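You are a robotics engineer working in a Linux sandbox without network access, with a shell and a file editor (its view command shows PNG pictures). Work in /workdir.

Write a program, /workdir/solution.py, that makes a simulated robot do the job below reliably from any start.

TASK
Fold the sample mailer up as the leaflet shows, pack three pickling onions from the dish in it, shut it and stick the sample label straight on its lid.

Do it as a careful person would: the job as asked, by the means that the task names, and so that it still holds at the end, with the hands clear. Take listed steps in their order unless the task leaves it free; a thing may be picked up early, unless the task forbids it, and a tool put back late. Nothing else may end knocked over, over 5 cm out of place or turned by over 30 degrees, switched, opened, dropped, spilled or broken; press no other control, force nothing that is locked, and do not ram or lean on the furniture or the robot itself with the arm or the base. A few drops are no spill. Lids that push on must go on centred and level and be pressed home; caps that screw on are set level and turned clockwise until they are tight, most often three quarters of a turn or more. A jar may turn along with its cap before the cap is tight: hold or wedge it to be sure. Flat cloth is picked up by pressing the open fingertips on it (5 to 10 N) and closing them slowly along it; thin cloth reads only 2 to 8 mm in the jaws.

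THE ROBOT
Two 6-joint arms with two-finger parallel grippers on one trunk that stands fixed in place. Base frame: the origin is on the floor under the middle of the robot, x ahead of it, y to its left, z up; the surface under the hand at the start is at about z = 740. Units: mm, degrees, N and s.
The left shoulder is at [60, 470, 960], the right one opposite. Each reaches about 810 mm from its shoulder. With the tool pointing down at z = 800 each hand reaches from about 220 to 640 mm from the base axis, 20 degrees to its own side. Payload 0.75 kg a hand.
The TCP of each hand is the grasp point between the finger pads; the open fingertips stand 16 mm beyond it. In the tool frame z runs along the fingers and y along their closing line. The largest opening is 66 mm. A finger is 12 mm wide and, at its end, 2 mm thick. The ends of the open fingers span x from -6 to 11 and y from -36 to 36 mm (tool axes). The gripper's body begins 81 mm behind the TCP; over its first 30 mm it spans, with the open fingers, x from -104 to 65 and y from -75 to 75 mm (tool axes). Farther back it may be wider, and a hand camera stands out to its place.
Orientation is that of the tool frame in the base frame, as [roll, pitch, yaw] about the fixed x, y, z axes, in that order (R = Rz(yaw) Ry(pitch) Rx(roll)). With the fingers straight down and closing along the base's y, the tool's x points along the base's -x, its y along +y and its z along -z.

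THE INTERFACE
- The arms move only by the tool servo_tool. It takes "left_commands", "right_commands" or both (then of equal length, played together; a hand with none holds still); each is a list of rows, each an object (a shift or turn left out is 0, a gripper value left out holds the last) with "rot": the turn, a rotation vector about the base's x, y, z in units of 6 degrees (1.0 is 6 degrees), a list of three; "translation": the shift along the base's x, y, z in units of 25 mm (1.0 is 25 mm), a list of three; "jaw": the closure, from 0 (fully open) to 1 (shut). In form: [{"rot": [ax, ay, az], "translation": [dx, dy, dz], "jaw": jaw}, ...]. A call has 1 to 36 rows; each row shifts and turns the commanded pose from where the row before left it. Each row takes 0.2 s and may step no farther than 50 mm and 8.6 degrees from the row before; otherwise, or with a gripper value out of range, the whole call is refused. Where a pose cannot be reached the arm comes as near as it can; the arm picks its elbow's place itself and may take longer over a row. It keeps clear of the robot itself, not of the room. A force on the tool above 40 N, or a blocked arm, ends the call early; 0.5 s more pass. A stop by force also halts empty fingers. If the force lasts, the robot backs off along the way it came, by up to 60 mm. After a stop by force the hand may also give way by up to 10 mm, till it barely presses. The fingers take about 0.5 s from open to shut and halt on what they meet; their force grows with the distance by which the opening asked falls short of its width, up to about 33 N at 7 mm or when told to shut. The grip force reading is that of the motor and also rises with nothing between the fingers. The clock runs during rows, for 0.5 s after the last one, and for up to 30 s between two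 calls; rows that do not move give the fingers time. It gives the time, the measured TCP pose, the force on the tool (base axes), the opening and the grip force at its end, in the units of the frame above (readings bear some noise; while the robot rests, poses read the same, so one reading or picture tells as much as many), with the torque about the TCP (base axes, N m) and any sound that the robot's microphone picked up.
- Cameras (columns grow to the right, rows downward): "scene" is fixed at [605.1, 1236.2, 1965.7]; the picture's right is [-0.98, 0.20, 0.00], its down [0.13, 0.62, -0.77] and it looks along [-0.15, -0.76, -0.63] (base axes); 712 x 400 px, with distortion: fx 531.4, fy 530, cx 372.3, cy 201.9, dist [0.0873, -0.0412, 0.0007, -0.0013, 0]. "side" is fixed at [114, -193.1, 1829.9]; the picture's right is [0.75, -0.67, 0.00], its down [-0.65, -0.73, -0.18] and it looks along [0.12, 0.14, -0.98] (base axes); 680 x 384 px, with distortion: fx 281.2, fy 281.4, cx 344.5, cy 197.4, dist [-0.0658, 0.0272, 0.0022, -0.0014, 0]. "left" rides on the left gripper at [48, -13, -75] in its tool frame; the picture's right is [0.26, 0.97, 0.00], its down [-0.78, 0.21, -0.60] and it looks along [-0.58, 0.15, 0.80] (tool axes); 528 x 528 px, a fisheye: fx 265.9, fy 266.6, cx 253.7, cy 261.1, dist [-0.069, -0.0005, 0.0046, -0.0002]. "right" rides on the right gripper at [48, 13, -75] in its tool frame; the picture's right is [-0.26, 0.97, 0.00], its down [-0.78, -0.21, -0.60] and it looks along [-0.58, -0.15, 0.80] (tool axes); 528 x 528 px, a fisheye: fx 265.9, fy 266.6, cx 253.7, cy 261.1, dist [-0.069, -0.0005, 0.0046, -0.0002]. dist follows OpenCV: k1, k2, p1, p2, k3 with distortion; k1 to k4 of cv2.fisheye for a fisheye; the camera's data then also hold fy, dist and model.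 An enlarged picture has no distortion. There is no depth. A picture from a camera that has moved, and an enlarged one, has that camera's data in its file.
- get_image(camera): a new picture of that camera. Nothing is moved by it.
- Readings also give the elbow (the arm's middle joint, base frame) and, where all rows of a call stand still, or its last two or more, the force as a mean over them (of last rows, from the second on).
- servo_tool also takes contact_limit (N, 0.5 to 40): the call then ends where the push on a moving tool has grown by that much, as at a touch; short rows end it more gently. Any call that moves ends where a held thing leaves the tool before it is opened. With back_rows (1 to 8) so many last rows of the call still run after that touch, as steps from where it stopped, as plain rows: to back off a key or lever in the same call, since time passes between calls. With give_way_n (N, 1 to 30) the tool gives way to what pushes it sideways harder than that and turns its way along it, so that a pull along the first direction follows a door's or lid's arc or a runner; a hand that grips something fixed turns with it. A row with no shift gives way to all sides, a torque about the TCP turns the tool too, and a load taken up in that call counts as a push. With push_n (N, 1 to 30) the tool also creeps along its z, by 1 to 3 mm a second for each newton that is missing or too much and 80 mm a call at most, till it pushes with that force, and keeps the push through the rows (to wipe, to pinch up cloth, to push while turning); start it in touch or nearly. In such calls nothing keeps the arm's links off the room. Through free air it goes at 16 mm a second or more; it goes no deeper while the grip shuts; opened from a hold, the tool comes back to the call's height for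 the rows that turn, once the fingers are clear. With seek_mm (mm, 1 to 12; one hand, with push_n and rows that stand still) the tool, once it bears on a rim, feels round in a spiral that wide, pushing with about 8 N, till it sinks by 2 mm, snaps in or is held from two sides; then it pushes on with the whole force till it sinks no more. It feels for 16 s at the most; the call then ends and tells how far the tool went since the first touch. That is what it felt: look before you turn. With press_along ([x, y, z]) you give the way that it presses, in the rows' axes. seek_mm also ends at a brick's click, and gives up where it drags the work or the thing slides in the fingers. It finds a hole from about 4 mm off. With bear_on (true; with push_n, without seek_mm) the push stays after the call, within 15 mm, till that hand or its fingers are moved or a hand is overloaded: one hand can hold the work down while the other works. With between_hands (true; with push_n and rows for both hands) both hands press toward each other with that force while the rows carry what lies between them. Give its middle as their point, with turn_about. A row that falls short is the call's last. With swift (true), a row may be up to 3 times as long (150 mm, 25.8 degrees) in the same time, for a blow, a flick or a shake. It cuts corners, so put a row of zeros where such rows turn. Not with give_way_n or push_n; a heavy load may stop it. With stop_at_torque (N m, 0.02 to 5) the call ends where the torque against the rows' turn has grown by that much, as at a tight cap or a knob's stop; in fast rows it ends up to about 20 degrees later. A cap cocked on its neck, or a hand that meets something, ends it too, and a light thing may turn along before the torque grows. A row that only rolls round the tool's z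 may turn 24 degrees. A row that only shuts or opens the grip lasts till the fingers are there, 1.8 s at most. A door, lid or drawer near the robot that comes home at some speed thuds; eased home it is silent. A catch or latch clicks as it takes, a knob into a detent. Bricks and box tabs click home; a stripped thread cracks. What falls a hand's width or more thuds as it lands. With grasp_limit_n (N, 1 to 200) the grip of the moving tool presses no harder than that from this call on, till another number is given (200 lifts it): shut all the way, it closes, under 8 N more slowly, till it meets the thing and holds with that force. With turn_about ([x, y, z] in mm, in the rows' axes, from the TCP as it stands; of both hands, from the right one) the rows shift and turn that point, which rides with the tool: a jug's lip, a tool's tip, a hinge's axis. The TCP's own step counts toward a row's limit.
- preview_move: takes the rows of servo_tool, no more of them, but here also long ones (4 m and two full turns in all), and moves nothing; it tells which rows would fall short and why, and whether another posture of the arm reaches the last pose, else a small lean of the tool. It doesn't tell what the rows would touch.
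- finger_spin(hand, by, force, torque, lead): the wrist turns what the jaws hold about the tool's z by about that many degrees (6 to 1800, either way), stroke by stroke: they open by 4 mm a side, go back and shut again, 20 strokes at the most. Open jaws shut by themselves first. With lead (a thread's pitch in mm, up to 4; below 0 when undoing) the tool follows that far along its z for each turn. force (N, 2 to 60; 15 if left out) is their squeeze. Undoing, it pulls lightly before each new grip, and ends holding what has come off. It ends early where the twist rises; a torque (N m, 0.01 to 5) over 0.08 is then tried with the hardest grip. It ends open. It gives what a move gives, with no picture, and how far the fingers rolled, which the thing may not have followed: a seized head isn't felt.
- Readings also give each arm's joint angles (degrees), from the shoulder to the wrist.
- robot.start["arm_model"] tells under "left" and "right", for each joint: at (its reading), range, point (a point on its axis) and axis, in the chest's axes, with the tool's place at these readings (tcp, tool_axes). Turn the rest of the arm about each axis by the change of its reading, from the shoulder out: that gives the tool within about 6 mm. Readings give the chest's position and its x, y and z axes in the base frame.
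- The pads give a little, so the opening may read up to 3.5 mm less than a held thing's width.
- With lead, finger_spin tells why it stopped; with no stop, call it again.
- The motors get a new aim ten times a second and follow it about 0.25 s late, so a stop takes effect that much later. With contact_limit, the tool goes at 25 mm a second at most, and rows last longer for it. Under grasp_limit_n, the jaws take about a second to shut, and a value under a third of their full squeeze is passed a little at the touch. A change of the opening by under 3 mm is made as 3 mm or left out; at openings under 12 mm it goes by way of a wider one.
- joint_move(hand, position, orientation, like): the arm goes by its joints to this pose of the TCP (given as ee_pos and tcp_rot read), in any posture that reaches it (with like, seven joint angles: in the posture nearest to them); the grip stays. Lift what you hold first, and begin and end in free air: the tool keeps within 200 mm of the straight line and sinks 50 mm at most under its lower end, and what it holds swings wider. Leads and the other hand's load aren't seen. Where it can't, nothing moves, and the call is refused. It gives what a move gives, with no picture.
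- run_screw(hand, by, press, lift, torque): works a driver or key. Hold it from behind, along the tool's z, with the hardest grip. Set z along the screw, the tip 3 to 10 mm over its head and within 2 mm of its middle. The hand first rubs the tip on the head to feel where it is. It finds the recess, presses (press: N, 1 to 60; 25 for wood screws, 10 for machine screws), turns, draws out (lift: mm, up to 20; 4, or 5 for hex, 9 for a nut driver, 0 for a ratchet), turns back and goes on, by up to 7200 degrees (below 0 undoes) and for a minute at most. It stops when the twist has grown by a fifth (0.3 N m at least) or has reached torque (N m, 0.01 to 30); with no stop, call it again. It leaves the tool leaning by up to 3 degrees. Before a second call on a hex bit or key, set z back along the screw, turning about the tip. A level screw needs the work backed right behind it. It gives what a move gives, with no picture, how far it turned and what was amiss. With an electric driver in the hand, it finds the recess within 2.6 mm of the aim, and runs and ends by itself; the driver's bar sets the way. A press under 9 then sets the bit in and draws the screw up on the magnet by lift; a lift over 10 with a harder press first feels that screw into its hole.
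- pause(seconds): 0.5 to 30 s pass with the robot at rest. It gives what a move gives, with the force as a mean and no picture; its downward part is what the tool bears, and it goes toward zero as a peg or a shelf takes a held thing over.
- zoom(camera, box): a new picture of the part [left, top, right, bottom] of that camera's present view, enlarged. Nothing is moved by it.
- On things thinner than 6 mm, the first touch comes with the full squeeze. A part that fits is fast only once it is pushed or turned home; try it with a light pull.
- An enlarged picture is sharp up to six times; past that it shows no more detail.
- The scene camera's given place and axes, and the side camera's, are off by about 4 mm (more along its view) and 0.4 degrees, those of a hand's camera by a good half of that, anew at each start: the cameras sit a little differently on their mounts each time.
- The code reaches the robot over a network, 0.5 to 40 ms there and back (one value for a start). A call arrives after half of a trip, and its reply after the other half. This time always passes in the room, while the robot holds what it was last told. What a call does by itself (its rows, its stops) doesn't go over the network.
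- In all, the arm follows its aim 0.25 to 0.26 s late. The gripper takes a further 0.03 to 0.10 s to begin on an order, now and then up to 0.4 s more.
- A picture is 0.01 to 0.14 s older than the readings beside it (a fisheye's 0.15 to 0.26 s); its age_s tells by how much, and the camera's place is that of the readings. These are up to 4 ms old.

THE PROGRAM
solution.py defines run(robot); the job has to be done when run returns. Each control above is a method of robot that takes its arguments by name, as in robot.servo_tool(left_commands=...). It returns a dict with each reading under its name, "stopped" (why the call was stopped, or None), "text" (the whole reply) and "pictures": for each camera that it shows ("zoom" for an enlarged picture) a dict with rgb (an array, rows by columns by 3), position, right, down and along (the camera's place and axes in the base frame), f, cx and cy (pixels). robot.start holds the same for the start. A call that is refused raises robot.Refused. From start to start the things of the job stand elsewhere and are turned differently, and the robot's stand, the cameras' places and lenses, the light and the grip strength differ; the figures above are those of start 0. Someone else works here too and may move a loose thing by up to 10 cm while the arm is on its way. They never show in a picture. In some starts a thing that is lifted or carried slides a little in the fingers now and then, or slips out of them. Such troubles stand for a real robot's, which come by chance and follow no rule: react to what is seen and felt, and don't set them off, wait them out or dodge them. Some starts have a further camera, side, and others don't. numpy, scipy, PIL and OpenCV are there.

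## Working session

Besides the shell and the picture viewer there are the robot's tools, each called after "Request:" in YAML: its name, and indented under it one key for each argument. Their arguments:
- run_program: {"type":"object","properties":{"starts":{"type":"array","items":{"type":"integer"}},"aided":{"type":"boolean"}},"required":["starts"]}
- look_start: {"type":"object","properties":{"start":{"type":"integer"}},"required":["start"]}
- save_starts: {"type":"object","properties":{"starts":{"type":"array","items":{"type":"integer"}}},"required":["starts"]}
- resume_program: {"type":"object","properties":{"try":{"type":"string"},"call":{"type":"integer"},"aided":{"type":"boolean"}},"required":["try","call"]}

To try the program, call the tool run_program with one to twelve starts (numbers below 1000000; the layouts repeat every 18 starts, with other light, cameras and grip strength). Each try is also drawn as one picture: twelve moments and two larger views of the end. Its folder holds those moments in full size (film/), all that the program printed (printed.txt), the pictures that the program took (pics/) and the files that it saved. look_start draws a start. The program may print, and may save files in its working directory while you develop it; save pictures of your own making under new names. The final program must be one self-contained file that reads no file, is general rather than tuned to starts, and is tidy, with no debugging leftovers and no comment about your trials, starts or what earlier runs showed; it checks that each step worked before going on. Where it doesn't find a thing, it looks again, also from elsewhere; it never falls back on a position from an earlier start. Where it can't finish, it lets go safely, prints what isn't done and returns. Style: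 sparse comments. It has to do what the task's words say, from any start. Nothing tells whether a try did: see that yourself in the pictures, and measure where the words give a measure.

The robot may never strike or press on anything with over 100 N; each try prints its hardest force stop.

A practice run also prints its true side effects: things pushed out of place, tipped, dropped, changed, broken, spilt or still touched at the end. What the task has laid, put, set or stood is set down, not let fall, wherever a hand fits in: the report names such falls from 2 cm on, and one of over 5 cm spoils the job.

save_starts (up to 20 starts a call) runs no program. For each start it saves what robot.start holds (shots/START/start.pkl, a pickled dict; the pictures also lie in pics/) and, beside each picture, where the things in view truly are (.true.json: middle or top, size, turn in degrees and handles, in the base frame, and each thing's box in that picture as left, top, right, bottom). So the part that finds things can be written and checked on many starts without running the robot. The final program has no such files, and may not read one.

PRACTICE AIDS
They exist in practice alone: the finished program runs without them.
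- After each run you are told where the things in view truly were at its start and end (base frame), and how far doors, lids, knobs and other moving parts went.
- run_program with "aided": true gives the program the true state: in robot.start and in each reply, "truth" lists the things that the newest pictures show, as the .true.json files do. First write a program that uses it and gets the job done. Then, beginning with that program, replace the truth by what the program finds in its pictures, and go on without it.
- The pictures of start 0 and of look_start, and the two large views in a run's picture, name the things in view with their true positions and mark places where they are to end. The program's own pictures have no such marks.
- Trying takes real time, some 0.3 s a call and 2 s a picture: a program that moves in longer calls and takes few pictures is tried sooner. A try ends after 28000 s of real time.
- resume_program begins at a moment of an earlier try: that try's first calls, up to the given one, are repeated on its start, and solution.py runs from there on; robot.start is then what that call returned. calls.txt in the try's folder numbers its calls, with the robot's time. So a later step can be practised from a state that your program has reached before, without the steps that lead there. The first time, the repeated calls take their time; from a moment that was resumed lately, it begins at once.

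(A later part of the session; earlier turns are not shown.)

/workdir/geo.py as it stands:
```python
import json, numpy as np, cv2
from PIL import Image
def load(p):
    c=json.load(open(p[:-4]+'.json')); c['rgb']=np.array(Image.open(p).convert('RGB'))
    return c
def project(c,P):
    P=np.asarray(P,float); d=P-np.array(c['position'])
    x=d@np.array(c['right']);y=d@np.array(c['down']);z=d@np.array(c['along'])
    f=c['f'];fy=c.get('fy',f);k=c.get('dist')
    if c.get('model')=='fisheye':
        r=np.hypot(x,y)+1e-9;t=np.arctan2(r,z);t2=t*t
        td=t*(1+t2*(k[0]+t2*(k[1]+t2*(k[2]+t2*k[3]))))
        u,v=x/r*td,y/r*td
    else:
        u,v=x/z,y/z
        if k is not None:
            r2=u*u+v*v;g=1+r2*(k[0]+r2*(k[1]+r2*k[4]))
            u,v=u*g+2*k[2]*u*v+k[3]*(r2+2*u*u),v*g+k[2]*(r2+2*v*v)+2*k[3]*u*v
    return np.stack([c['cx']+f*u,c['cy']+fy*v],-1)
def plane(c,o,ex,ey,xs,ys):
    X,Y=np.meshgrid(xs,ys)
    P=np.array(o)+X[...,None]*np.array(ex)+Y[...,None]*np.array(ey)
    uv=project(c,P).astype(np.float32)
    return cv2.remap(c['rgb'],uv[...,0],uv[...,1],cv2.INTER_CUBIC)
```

View /workdir/v/a.png

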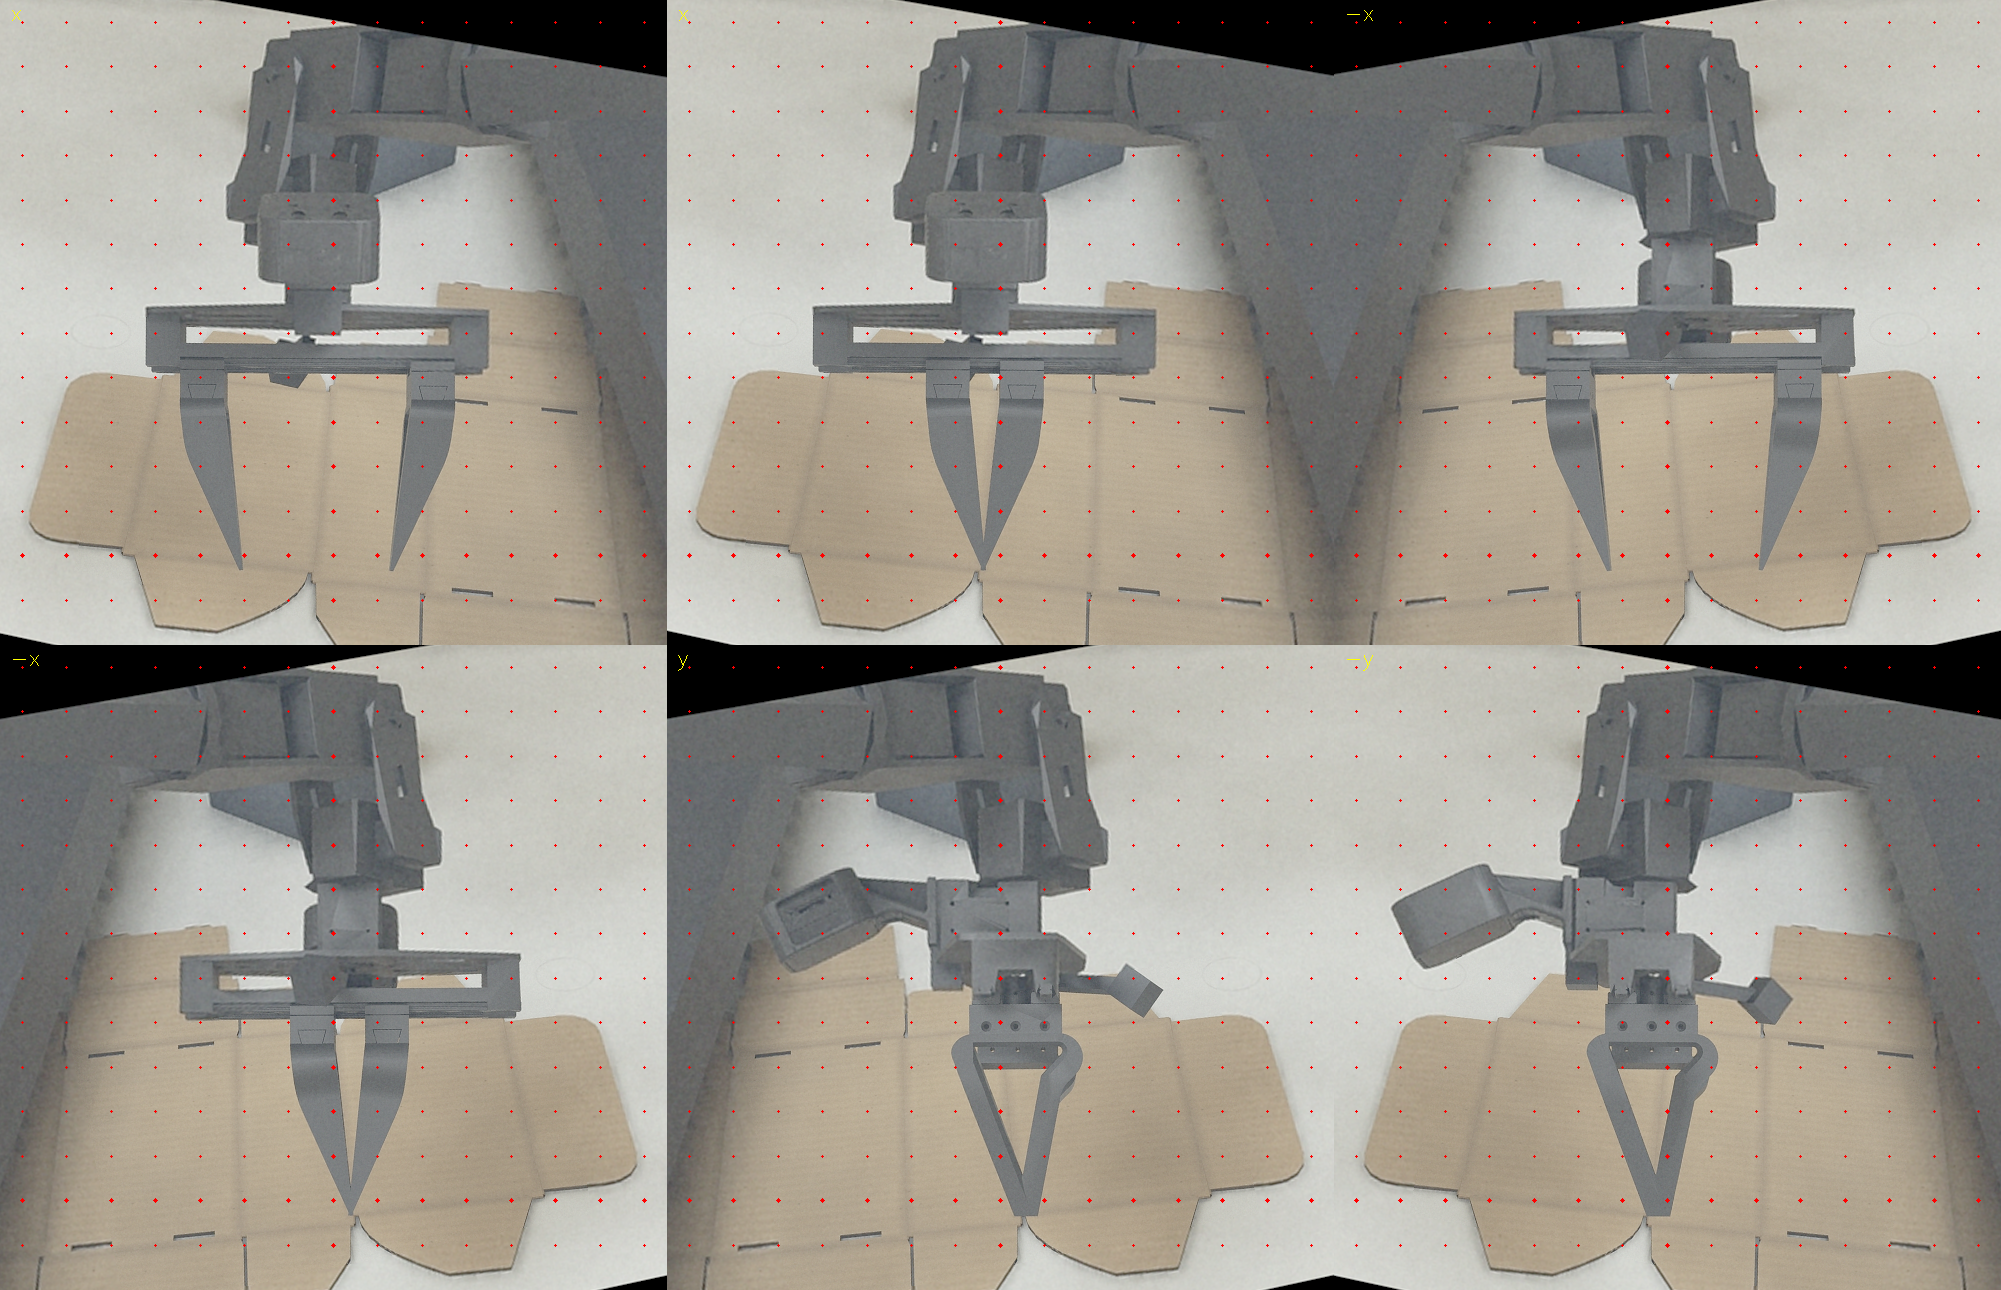

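```bash
cd /workdir
cat > t.py <<'E'
import json,glob,numpy as np,collections
D=collections.defaultdict(list);other=collections.defaultdict(set)
for s in range(18):
    T={}
    for f in glob.glob(f'shots/{s}/pics/*.true.json'):
        for t in json.load(open(f))['things']: T[t['name']]=t
    m=T['sample mailer'];a=np.radians(m['yaw']);A=np.array([[np.cos(a),np.sin(a)],[-np.sin(a),np.cos(a)]])
    for n,t in T.items():
        if 'pivot' in t:
            D[n].append(np.r_[A@(np.array(t['pivot'][:2])-m['centre'][:2]),A@(np.array(t['centre'][:2])-m['centre'][:2])])
        else: other[n].add(s)
for n in sorted(D): print(n,len(D[n]),np.mean(D[n],0).round(1))
print({k:len(v) for k,v in other.items()})
from geo import *
ims=[]
for s,cam,z in ((0,'side',870),(0,'scene',870),(5,'scene',870),(13,'side',870),(3,'scene',870),(8,'scene',870)):
    c=load(f'shots/{s}/pics/000_{cam}.png')
    xs=np.arange(100,300,1.);ys=np.arange(700,950,1.)
    im=plane(c,[0,-200,0],[1,0,0],[0,0,1],xs,ys)
    g=im.astype(float).mean(2)
    # dark-to-light border of the platform: line in the (x,z) plane
    c['rgb']=cv2.GaussianBlur(c['rgb'],(0,0),.5)
    ims.append(im[::-1])
Image.fromarray(cv2.resize(np.hstack(ims),None,fx=1.5,fy=1.5)).save('v/a.png')
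E
python3 t.py
```

```text
sample mailer back wall 16 [-0.1 56.5  0.1 89.2]
sample mailer front wall 14 [  0.  -56.6  -0.1 -88.9]
sample mailer left back ear 10 [ -95.1   89.7 -120.1   87.5]
sample mailer left front ear 5 [ -94.9  -89.8 -119.9  -87.8]
sample mailer left inner wall 8 [-1.702e+02  1.000e-01 -2.021e+02  2.000e-01]
sample mailer left lid wing 7 [ -87.2  174.6 -111.4  176.4]
sample mailer left outer wall 7 [-9.83e+01 -1.00e-01 -1.31e+02 -1.00e-01]
sample mailer left wall top 8 [-1.633e+02 -2.000e-01 -1.668e+02 -1.000e-01]
sample mailer lid 9 [  0.2 121.4   0.4 176.4]
sample mailer right back ear 17 [ 94.7  89.6 120.   87.5]
sample mailer right front ear 12 [ 94.9 -89.8 120.1 -87.7]
sample mailer right inner wall 10 [ 1.700e+02 -2.000e-01  2.022e+02 -3.000e-01]
sample mailer right lid wing 9 [ 87.4 174.4 111.5 176.3]
sample mailer right outer wall 17 [ 98.3  -0.2 130.8  -0.2]
sample mailer right wall top 16 [163.2  -0.2 166.8  -0.2]
sample mailer tuck flap 3 [  0.9 231.2   1.1 260.3]
{'sample mailer': 18, 'pickling onion': 18, 'sample mailer inside': 18, 'sample label': 18, 'dish': 12}
```

View /workdir/v/a.png

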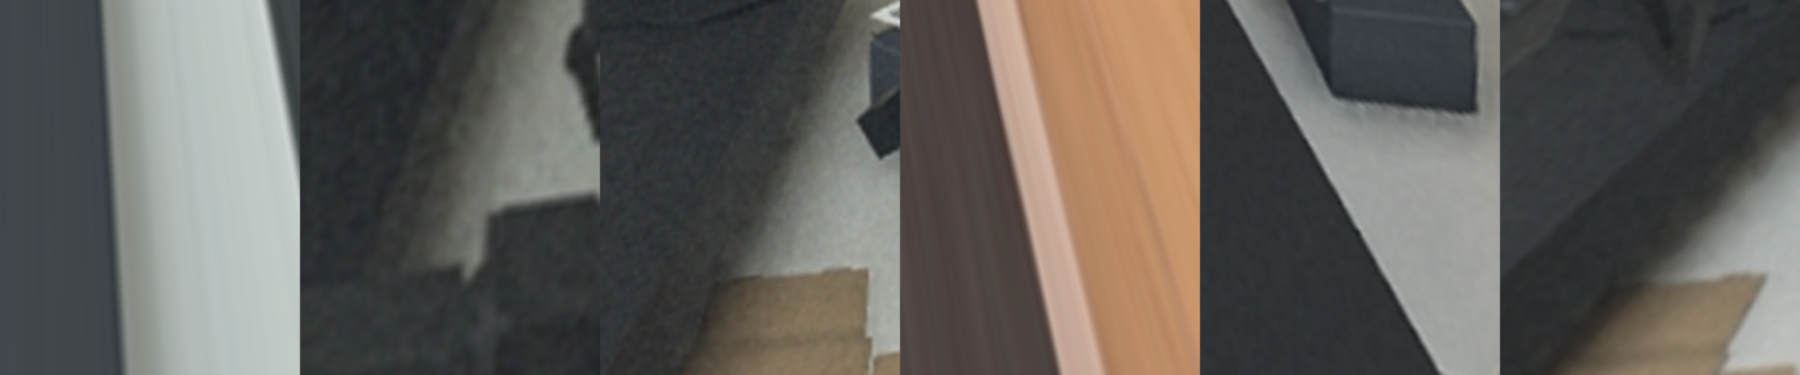

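```bash
cd /workdir
mkdir -p src exp; cat > src/a_head.py <<'E'
"""Fold the sample mailer, pack three onions in it, shut it and label it."""
import cv2
import numpy as np
from scipy import ndimage
from scipy.optimize import least_squares
from scipy.spatial.transform import Rotation, Slerp

TABLE = 740.0
X, Y, Z = np.eye(3)


class Failed(Exception):
    pass


def vec(*a):
    return np.array(a, float)


def unit(v):
    v = np.asarray(v, float)
    return v / np.linalg.norm(v)


def turn(axis, degrees):
    return Rotation.from_rotvec(unit(axis) * np.radians(degrees)).as_matrix()


def rotvec(R):
    return np.degrees(Rotation.from_matrix(R).as_rotvec())


def from_rotvec(v):
    return Rotation.from_rotvec(np.radians(v)).as_matrix()


def pose(R=np.eye(3), p=(0, 0, 0)):
    T = np.eye(4)
    T[:3, :3], T[:3, 3] = R, p
    return T


def apply(T, P):
    return np.asarray(P, float) @ T[:3, :3].T + T[:3, 3]


def inv(T):
    return pose(T[:3, :3].T, -T[:3, :3].T @ T[:3, 3])


def wrap(a):
    return (a + 180) % 360 - 180


def sin(a):
    return np.sin(np.radians(a))


def cos(a):
    return np.cos(np.radians(a))


def aim(z, x):
    """Tool axes with the fingers along z and the camera's side toward x."""
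    z = unit(z)
    x = unit(x - np.dot(x, z) * z)
    return np.column_stack([x, np.cross(z, x), z])

E
cat > src/b_cam.py <<'E'

class View:
    """A picture with its camera."""

    def __init__(self, picture):
        self.rgb = picture["rgb"]
        axes = np.column_stack([picture["right"], picture["down"], picture["along"]])
        self.T = pose(Rotation.from_matrix(axes).as_matrix(), picture["position"])
        self.f = vec(picture["f"], picture.get("fy", picture["f"]))
        self.c = vec(picture["cx"], picture["cy"])
        self.k = picture.get("dist")
        self.fisheye = picture.get("model") == "fisheye"

    def project(self, P, T=None):
        q = apply(inv(self.T if T is None else T), P)
        x, y, z = q[..., 0], q[..., 1], q[..., 2]
        k = self.k
        if self.fisheye:
            r = np.hypot(x, y) + 1e-9
            t = np.minimum(np.arctan2(r, z), 1.6)
            s = t * t
            g = t * (1 + s * (k[0] + s * (k[1] + s * (k[2] + s * k[3])))) / r
            u, v = x * g, y * g
        else:
            z = np.maximum(z, 1e-3)
            u, v = np.clip(x / z, -1.8, 1.8), np.clip(y / z, -1.8, 1.8)
            if k is not None:
                s = u * u + v * v
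                g = 1 + np.minimum(s, 2) * (k[0] + np.minimum(s, 2) * k[1])
                u, v = (u * g + 2 * k[2] * u * v + k[3] * (s + 2 * u * u),
                        v * g + k[2] * (s + 2 * v * v) + 2 * k[3] * u * v)
        return np.stack([u, v], -1) * self.f + self.c

    def rays(self, pixels, T=None):
        q = (np.asarray(pixels, float).reshape(-1, 2) - self.c) / self.f
        if self.fisheye:
            k, d = self.k, np.linalg.norm(q, axis=1) + 1e-9
            t = d.copy()
            for _ in range(12):
                s = t * t
                t = d / (1 + s * (k[0] + s * (k[1] + s * (k[2] + s * k[3]))))
            r = np.column_stack([q * (np.sin(t) / d)[:, None], np.cos(t)])
        else:
            if self.k is not None:
                q = cv2.undistortPoints(q[:, None], np.eye(3), np.array(self.k, float))[:, 0]
            r = np.column_stack([q, np.ones(len(q))])
            r /= np.linalg.norm(r, axis=1)[:, None]
        return r @ (self.T if T is None else T)[:3, :3].T

    def on_level(self, pixels, z):
        r, o = self.rays(pixels), self.T[:3, 3]
        return o + r * ((z - o[2]) / r[:, 2])[:, None]

    def inside(self, uv, margin=3):
        h, w = self.rgb.shape[:2]
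        ok = (uv[..., 0] > margin) & (uv[..., 0] < w - 1 - margin)
        ok &= (uv[..., 1] > margin) & (uv[..., 1] < h - 1 - margin)
        if self.fisheye:
            ok &= np.linalg.norm((uv - self.c) / self.f, axis=-1) < 0.98
        return ok


def sample(image, uv):
    uv = np.asarray(uv, np.float32)
    flat = uv.reshape(-1, uv.shape[-2], 2)
    out = cv2.remap(image, flat[..., 0], flat[..., 1], cv2.INTER_LINEAR)
    return out.reshape(uv.shape[:-1] + image.shape[2:])

E
cat > src/c_model.py <<'E'

CARD = 3.0


def blank_panels():
    """Panels of the flat blank: parent, a point on the crease, the way out, outline."""
    def both(half):
        return half + [(-u, v) for u, v in half[::-1]]

    notch = [(10 * cos(a), -121.4 + 10 * sin(a)) for a in (0, 30, 60, 89)]
    panels = {
        "base": (None, (0, 0), (0, 1), both([(98.3, -56.5), (98.3, 56.5)])),
        "front": ("base", (0, -56.5), (0, -1), both(notch[::-1] + [(95, -121.4), (95, -56.5)])),
        "back": ("base", (0, 56.5), (0, 1), both([(95, 56.5), (95, 121.4)])),
        "lid": ("back", (0, 121.4), (0, 1), both([(87.3, 121.4), (87.3, 231.2)])),
        "tuck": ("lid", (0, 231.2), (0, 1), both(
            [(82.3, 231.2), (82.3, 268), (80.3, 277), (76, 283), (70, 287.5), (62, 289.3)])),
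    }
    ear = [(95, 58.8), (143.5, 58.8), (147, 62), (147, 103), (123.5, 117.6), (95, 119)]
    wing = [(87.3, 123), (101.7, 126.7), (113.3, 133.7), (123.3, 143), (135, 156.3),
            (142.5, 170), (142.5, 203.5), (87.3, 223.3)]
    for s, side in ((1, "R"), (-1, "L")):
        for name, parent, u, outline in (
                ("outer", "base", 98.3, [(98.3, -57.7), (163.2, -57.7), (163.2, 57.7), (98.3, 57.7)]),
                ("top", "outer" + side, 163.2, [(163.2, -54), (170.1, -53.6), (170.1, 53.6), (163.2, 54)]),
                ("inner", "top" + side, 170.1, [(170.1, -53.6), (234.3, -50.7), (234.3, 50.7), (170.1, 53.6)]),
                ("backear", "back", 95, ear),
                ("frontear", "front", 95, [(a, -b) for a, b in ear[::-1]]),
                ("wing", "lid", 87.3, wing)):
            panels[name + side] = (parent, (s * u, 0), (s, 0), [(s * a, b) for a, b in outline[::s]])
    return panels


PANELS = blank_panels()
CREASES = list(PANELS)[1:]


def panel_frames(angles):
    """Where each panel lies in the mailer's frame (u right, v back, w up from the table)."""
    frames = {"base": pose(p=(0, 0, CARD / 2))}
    for name in CREASES:
        parent, at, out, _ = PANELS[name]
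        c, s = cos(angles.get(name, 0)), sin(angles.get(name, 0))
        d, p = vec(*out, 0), vec(*at, 0)
        R = np.eye(3) + (c - 1) * (np.outer(d, d) + np.outer(Z, Z)) + s * (np.outer(Z, d) - np.outer(d, Z))
        frames[name] = frames[parent] @ pose(R, p - R @ p)
    return frames


def in_outline(name, q, margin=0.0):
    mask = OUTLINE_DEPTH[name]
    i = np.clip(np.rint(q[..., 1] + 130).astype(int), 0, mask.shape[0] - 1)
    j = np.clip(np.rint(q[..., 0] + 245).astype(int), 0, mask.shape[1] - 1)
    return mask[i, j] > margin


def outline_depth(outline):
    mask = np.zeros((430, 490), np.uint8)
    cv2.fillPoly(mask, [np.rint((np.array(outline) + (245, 130)) * 16).astype(np.int32)], 1, shift=4)
    return (ndimage.distance_transform_edt(mask) - ndimage.distance_transform_edt(1 - mask)).astype(np.float32)


OUTLINE_DEPTH = {name: outline_depth(p[3]) for name, p in PANELS.items()}


def edge_points(step=5.0):
    """Points along the panels' borders: panel, place, outward normal, and the panel beyond, if any."""
    rows = []
    for k, (name, (parent, _, _, outline)) in enumerate(PANELS.items()):
        outline = np.array(outline, float)
        joined = [n for n, p in PANELS.items() if p[0] == name or n == parent]
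        for a, b in zip(outline, np.roll(outline, -1, 0)):
            length = np.linalg.norm(b - a)
            if length < 4.5:
                continue
            n = vec(b[1] - a[1], a[0] - b[0]) / length
            count = max(1, int(length / step))
            for t in (np.arange(count) + 0.5) / count:
                p = a + t * (b - a)
                beyond = [list(PANELS).index(m) for m in joined if in_outline(m, p + 2 * n)]
                rows.append((k, *p, 0, *n, 0, beyond[0] if beyond else -1))
    rows = np.array(rows)
    return rows[:, 0].astype(int), rows[:, 1:4], rows[:, 4:7], rows[:, 7].astype(int)


EDGE_PANEL, EDGE_AT, EDGE_OUT, EDGE_BEYOND = edge_points()

E
cat > exp/e1.py <<'E'

def run(robot):
    import pickle
    log=[]
    def eul(R): return Rotation.from_matrix(R).as_euler('xyz',degrees=True).tolist()
    m=[t for t in robot.start['truth'] if t['name']=='sample mailer'][0]
    M=pose(turn(Z,m['yaw']),[*m['centre'][:2],TABLE])
    robot.joint_move(hand='right',position=[300,-430,1000],orientation=eul(aim(-Z,-X)))
    for h,s in (('left',1),('right',-1)):
        for p,z,x in (((300,100,950),(0,0,-1),(0,1,0)),((300,100,850),(0,0,-1),(0,1,0)),((300,100,790),(0,0,-1),(0,1,0)),
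                      ((330,50,790),(0,-.5,-1),(0,1,0)),((330,50,790),(0,-.5,-1),(0,-1,0)),((330,200,820),(0,-1,-1),(0,-1,0)),((330,50,790),(0,-1,-1),(1,0,0)),
                      ((400,0,850),(0,-1,-1),(1,0,0)),((300,0,850),(0,0,-1),(-1,0,0)),((260,0,800),(-.3,-.3,-1),(1,0,0)),((300,430,1000),(0,0,-1),(-1,0,0))):
            f=vec(1,s,1)
            try: robot.joint_move(hand=h,position=(f*p).tolist(),orientation=eul(aim(f*z,f*x)))
            except robot.Refused as e:
                print(h,p,e);continue
            r=robot.pause(seconds=0.6)
            g=robot.get_image(camera=h)
            log.append((h,r[h+'_ee_pos'],r[h+'_tcp_rot'],r[h+'_joint angles'],g['pictures'][h]))
    g=robot.get_image(camera='scene')
    pickle.dump((M,log,g['pictures']['scene'],robot.start['arm_model']),open('cal.pkl','wb'))
E
cat > mk.sh <<'E'
#!/bin/bash
cd /workdir; cat src/*.py "$@" > solution.py; cat src/*.py > lib.py; python3 -c "import ast;ast.parse(open('solution.py').read())"
E
chmod +x mk.sh; ./mk.sh exp/e1.py; python3 -c "import lib; print(len(lib.EDGE_AT))"
```

```text
1128
```

Request:
run_program:
  starts: [12]
  aided: true

```text
start 12: the program ran to its end; ended at 69 s after 64 calls; force stops 0; side effects: none; picture: runs/006_start12/film.png
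truly, at the start (base frame, mm): sample mailer middle [316.0, -47.0, 741.0], turned -95.0 degrees; pickling onion middle [337.0, 317.0, 765.0], turned 68.0 degrees; sample mailer inside top [320.0, -47.0, 743.0], turned -95.0 degrees; pickling onion middle [406.0, 285.0, 764.0], turned 68.0 degrees; pickling onion middle [265.0, 341.0, 763.0], turned 68.0 degrees; sample label middle [273.0, -409.0, 815.0], turned -108.0 degrees; sample mailer back wall middle [405.0, -55.0, 741.0], turned to -0.0 degrees (shut 90.0, open 0.0); sample mailer front wall middle [228.0, -39.0, 741.0], turned to 0.0 degrees (shut 90.0, open 0.0); sample mailer right back ear middle [393.0, -174.0, 741.0], turned to 0.0 degrees (shut 90.0, open 0.0); sample mailer left back ear middle [414.0, 65.0, 741.0], turned to 0.0 degrees (shut 90.0, open 0.0); sample mailer right outer wall middle [305.0, -177.0, 741.0], turned to -0.0 degrees (shut 90.0, open 0.0); sample mailer left outer wall middle [327.0, 84.0, 741.0], turned to -0.0 degrees (shut 90.0, open 0.0); sample mailer lid middle [492.0, -62.0, 741.0], turned to -0.0 degrees (shut 90.0, open 0.0); sample mailer right wall top middle [301.0, -213.0, 741.0], turned to 0.0 degrees (shut 90.0, open 0.0); sample mailer right front ear middle [218.0, -159.0, 741.0], turned to -0.0 degrees (shut 90.0, open 0.0); sample mailer left wall top middle [331.0, 119.0, 741.0], turned to 0.0 degrees (shut 90.0, open 0.0)
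truly, at the end (base frame, mm): sample mailer middle [351.0, -42.0, 742.0], turned -98.0 degrees; pickling onion middle [337.0, 317.0, 765.0], turned 68.0 degrees; sample mailer inside top [355.0, -43.0, 743.0], turned -98.0 degrees; pickling onion middle [406.0, 285.0, 764.0], turned 68.0 degrees; pickling onion middle [265.0, 341.0, 763.0], turned 68.0 degrees; sample label middle [273.0, -409.0, 815.0], turned -108.0 degrees; label feeder middle [309.0, -421.0, 777.0], turned -108.0 degrees; dish middle [335.0, 313.0, 749.0], turned 68.0 degrees; sample mailer right inner wall middle [323.0, -242.0, 742.0], turned to 0.0 degrees (shut 90.0, open 0.0); sample mailer right wall top middle [328.0, -207.0, 742.0], turned to 0.0 degrees (shut 90.0, open 0.0); sample mailer right outer wall middle [333.0, -172.0, 742.0], turned to 0.0 degrees (shut 90.0, open 0.0); sample mailer left inner wall middle [378.0, 158.0, 742.0], turned to -0.1 degrees (shut 90.0, open 0.0); sample mailer right back ear middle [421.0, -173.0, 742.0], turned to 0.0 degrees (shut 90.0, open 0.0); sample mailer right front ear middle [247.0, -149.0, 742.0], turned to 0.0 degrees (shut 90.0, open 0.0); sample mailer left wall top middle [373.0, 123.0, 742.0], turned to 0.1 degrees (shut 90.0, open 0.0); sample mailer right lid wing middle [510.0, -176.0, 742.0], turned to 0.0 degrees (shut 90.0, open 0.0)
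truly, parts that move: sample mailer back wall turns from 90 (shut) to 0 (open) degrees: -0 at the start, -0 to -0 on the way, 0 at the end; sample mailer front wall turns from 90 (shut) to 0 (open) degrees: 0 at the start, 0 to 0.3 on the way, 0.3 at the end; sample mailer right back ear turns from 90 (shut) to 0 (open) degrees: 0 at the start, 0 to 0 on the way, 0 at the end; sample mailer left back ear turns from 90 (shut) to 0 (open) degrees: 0 at the start, 0 to 0.3 on the way, 0.3 at the end; sample mailer right outer wall turns from 90 (shut) to 0 (open) degrees: -0 at the start, -0 to -0 on the way, 0 at the end; sample mailer left outer wall turns from 90 (shut) to 0 (open) degrees: -0 at the start, -0 to 0.2 on the way, 0.2 at the end; sample mailer lid turns from 90 (shut) to 0 (open) degrees: -0 at the start, -0 to -0 on the way, 0 at the end; sample mailer right wall top turns from 90 (shut) to 0 (open) degrees: 0 at the start, 0 to 0 on the way, 0 at the end
left (300, 0, 850) it found no way there; nothing moved
right (300, 0, 850) it found no way there; nothing moved
```

```bash
cd /workdir; cat > t.py <<'E'
from lib import *
import pickle,glob
from PIL import Image
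M,log,sc,am=pickle.load(open(glob.glob('runs/006*/cal.pkl')[0],'rb'))
ims=[]
F=panel_frames({})
for h,p,e,q,pic in log:
    v=View(pic);im=v.rgb.copy()
    for n,pp in PANELS.items():
        o=np.array(pp[3],float);o=np.vstack([np.linspace(a,b,8) for a,b in zip(o,np.roll(o,-1,0))])
        uv=v.project(apply(M@F[n],np.c_[o,np.full(len(o),1.5)]))
        cv2.polylines(im,[np.rint(uv*16).astype(np.int32)],True,(255,0,0),1,cv2.LINE_AA,4)
    ims.append(im)
ims=ims[:8]+ims[-5:-1]
Image.fromarray(np.vstack([np.hstack(ims[i:i+4]) for i in (0,4,8)])).resize((1760,1320)).save('v/a.png')
E
python3 t.py
```

```text
(no output)
```

View /workdir/v/a.png

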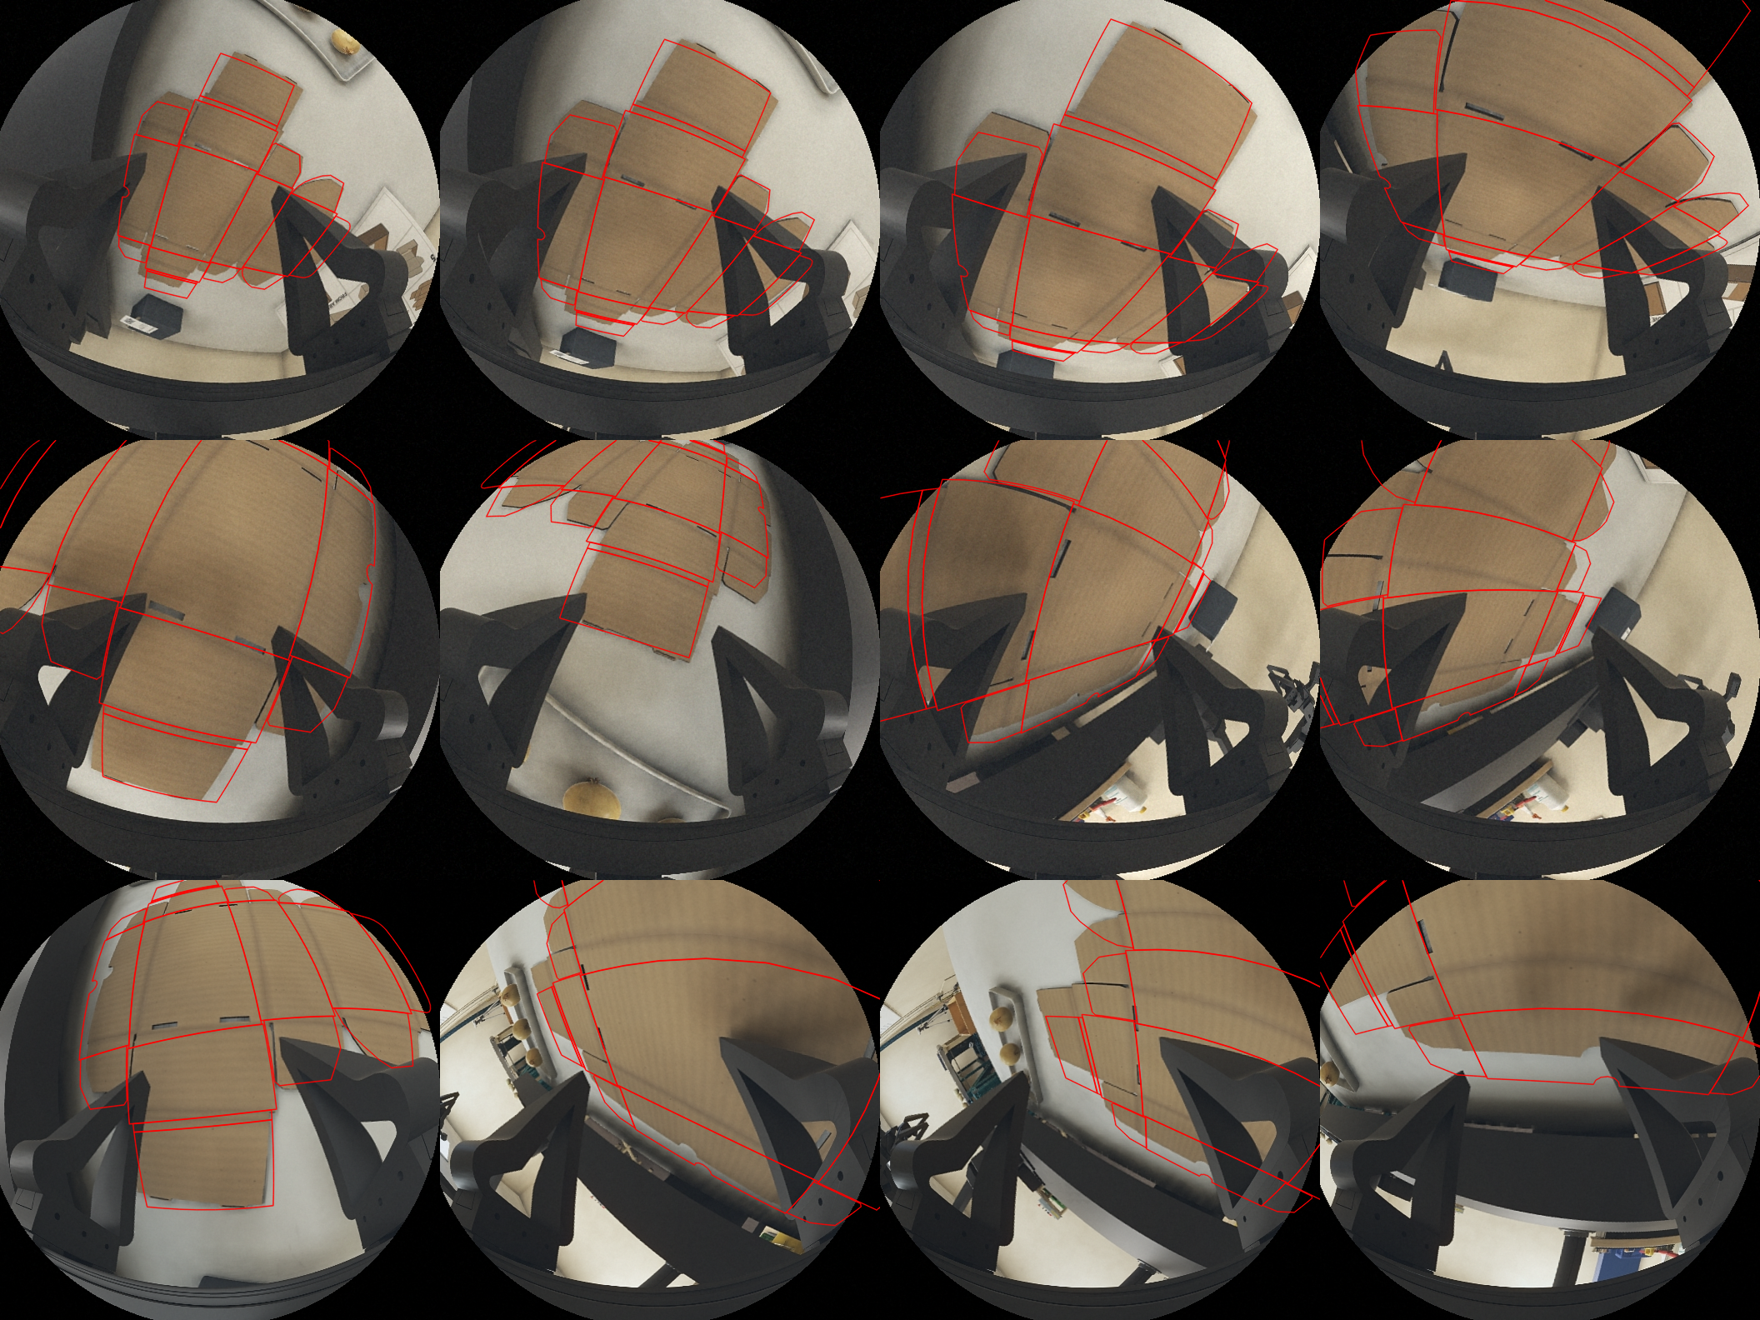

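```bash
cd /workdir; cat > t.py <<'E'
from lib import *
import pickle,glob
from PIL import Image
M,log,sc,am=pickle.load(open(glob.glob('runs/006*/cal.pkl')[0],'rb'))
a=log[2][4]['rgb'][10:190,200:480];b=log[5][4]['rgb'][110:290,130:410]
rows=[]
for im in (a,b):
    f=im.astype(np.float32);c=np.clip((f[...,0]-1.08*f[...,2])*3,0,255).astype(np.uint8)
    rows.append(np.hstack([im,np.dstack([c]*3)]))
Image.fromarray(np.vstack(rows)).resize((1680,1080),Image.BICUBIC).save('v/a.png')
E
python3 t.py
```

```text
(no output)
```

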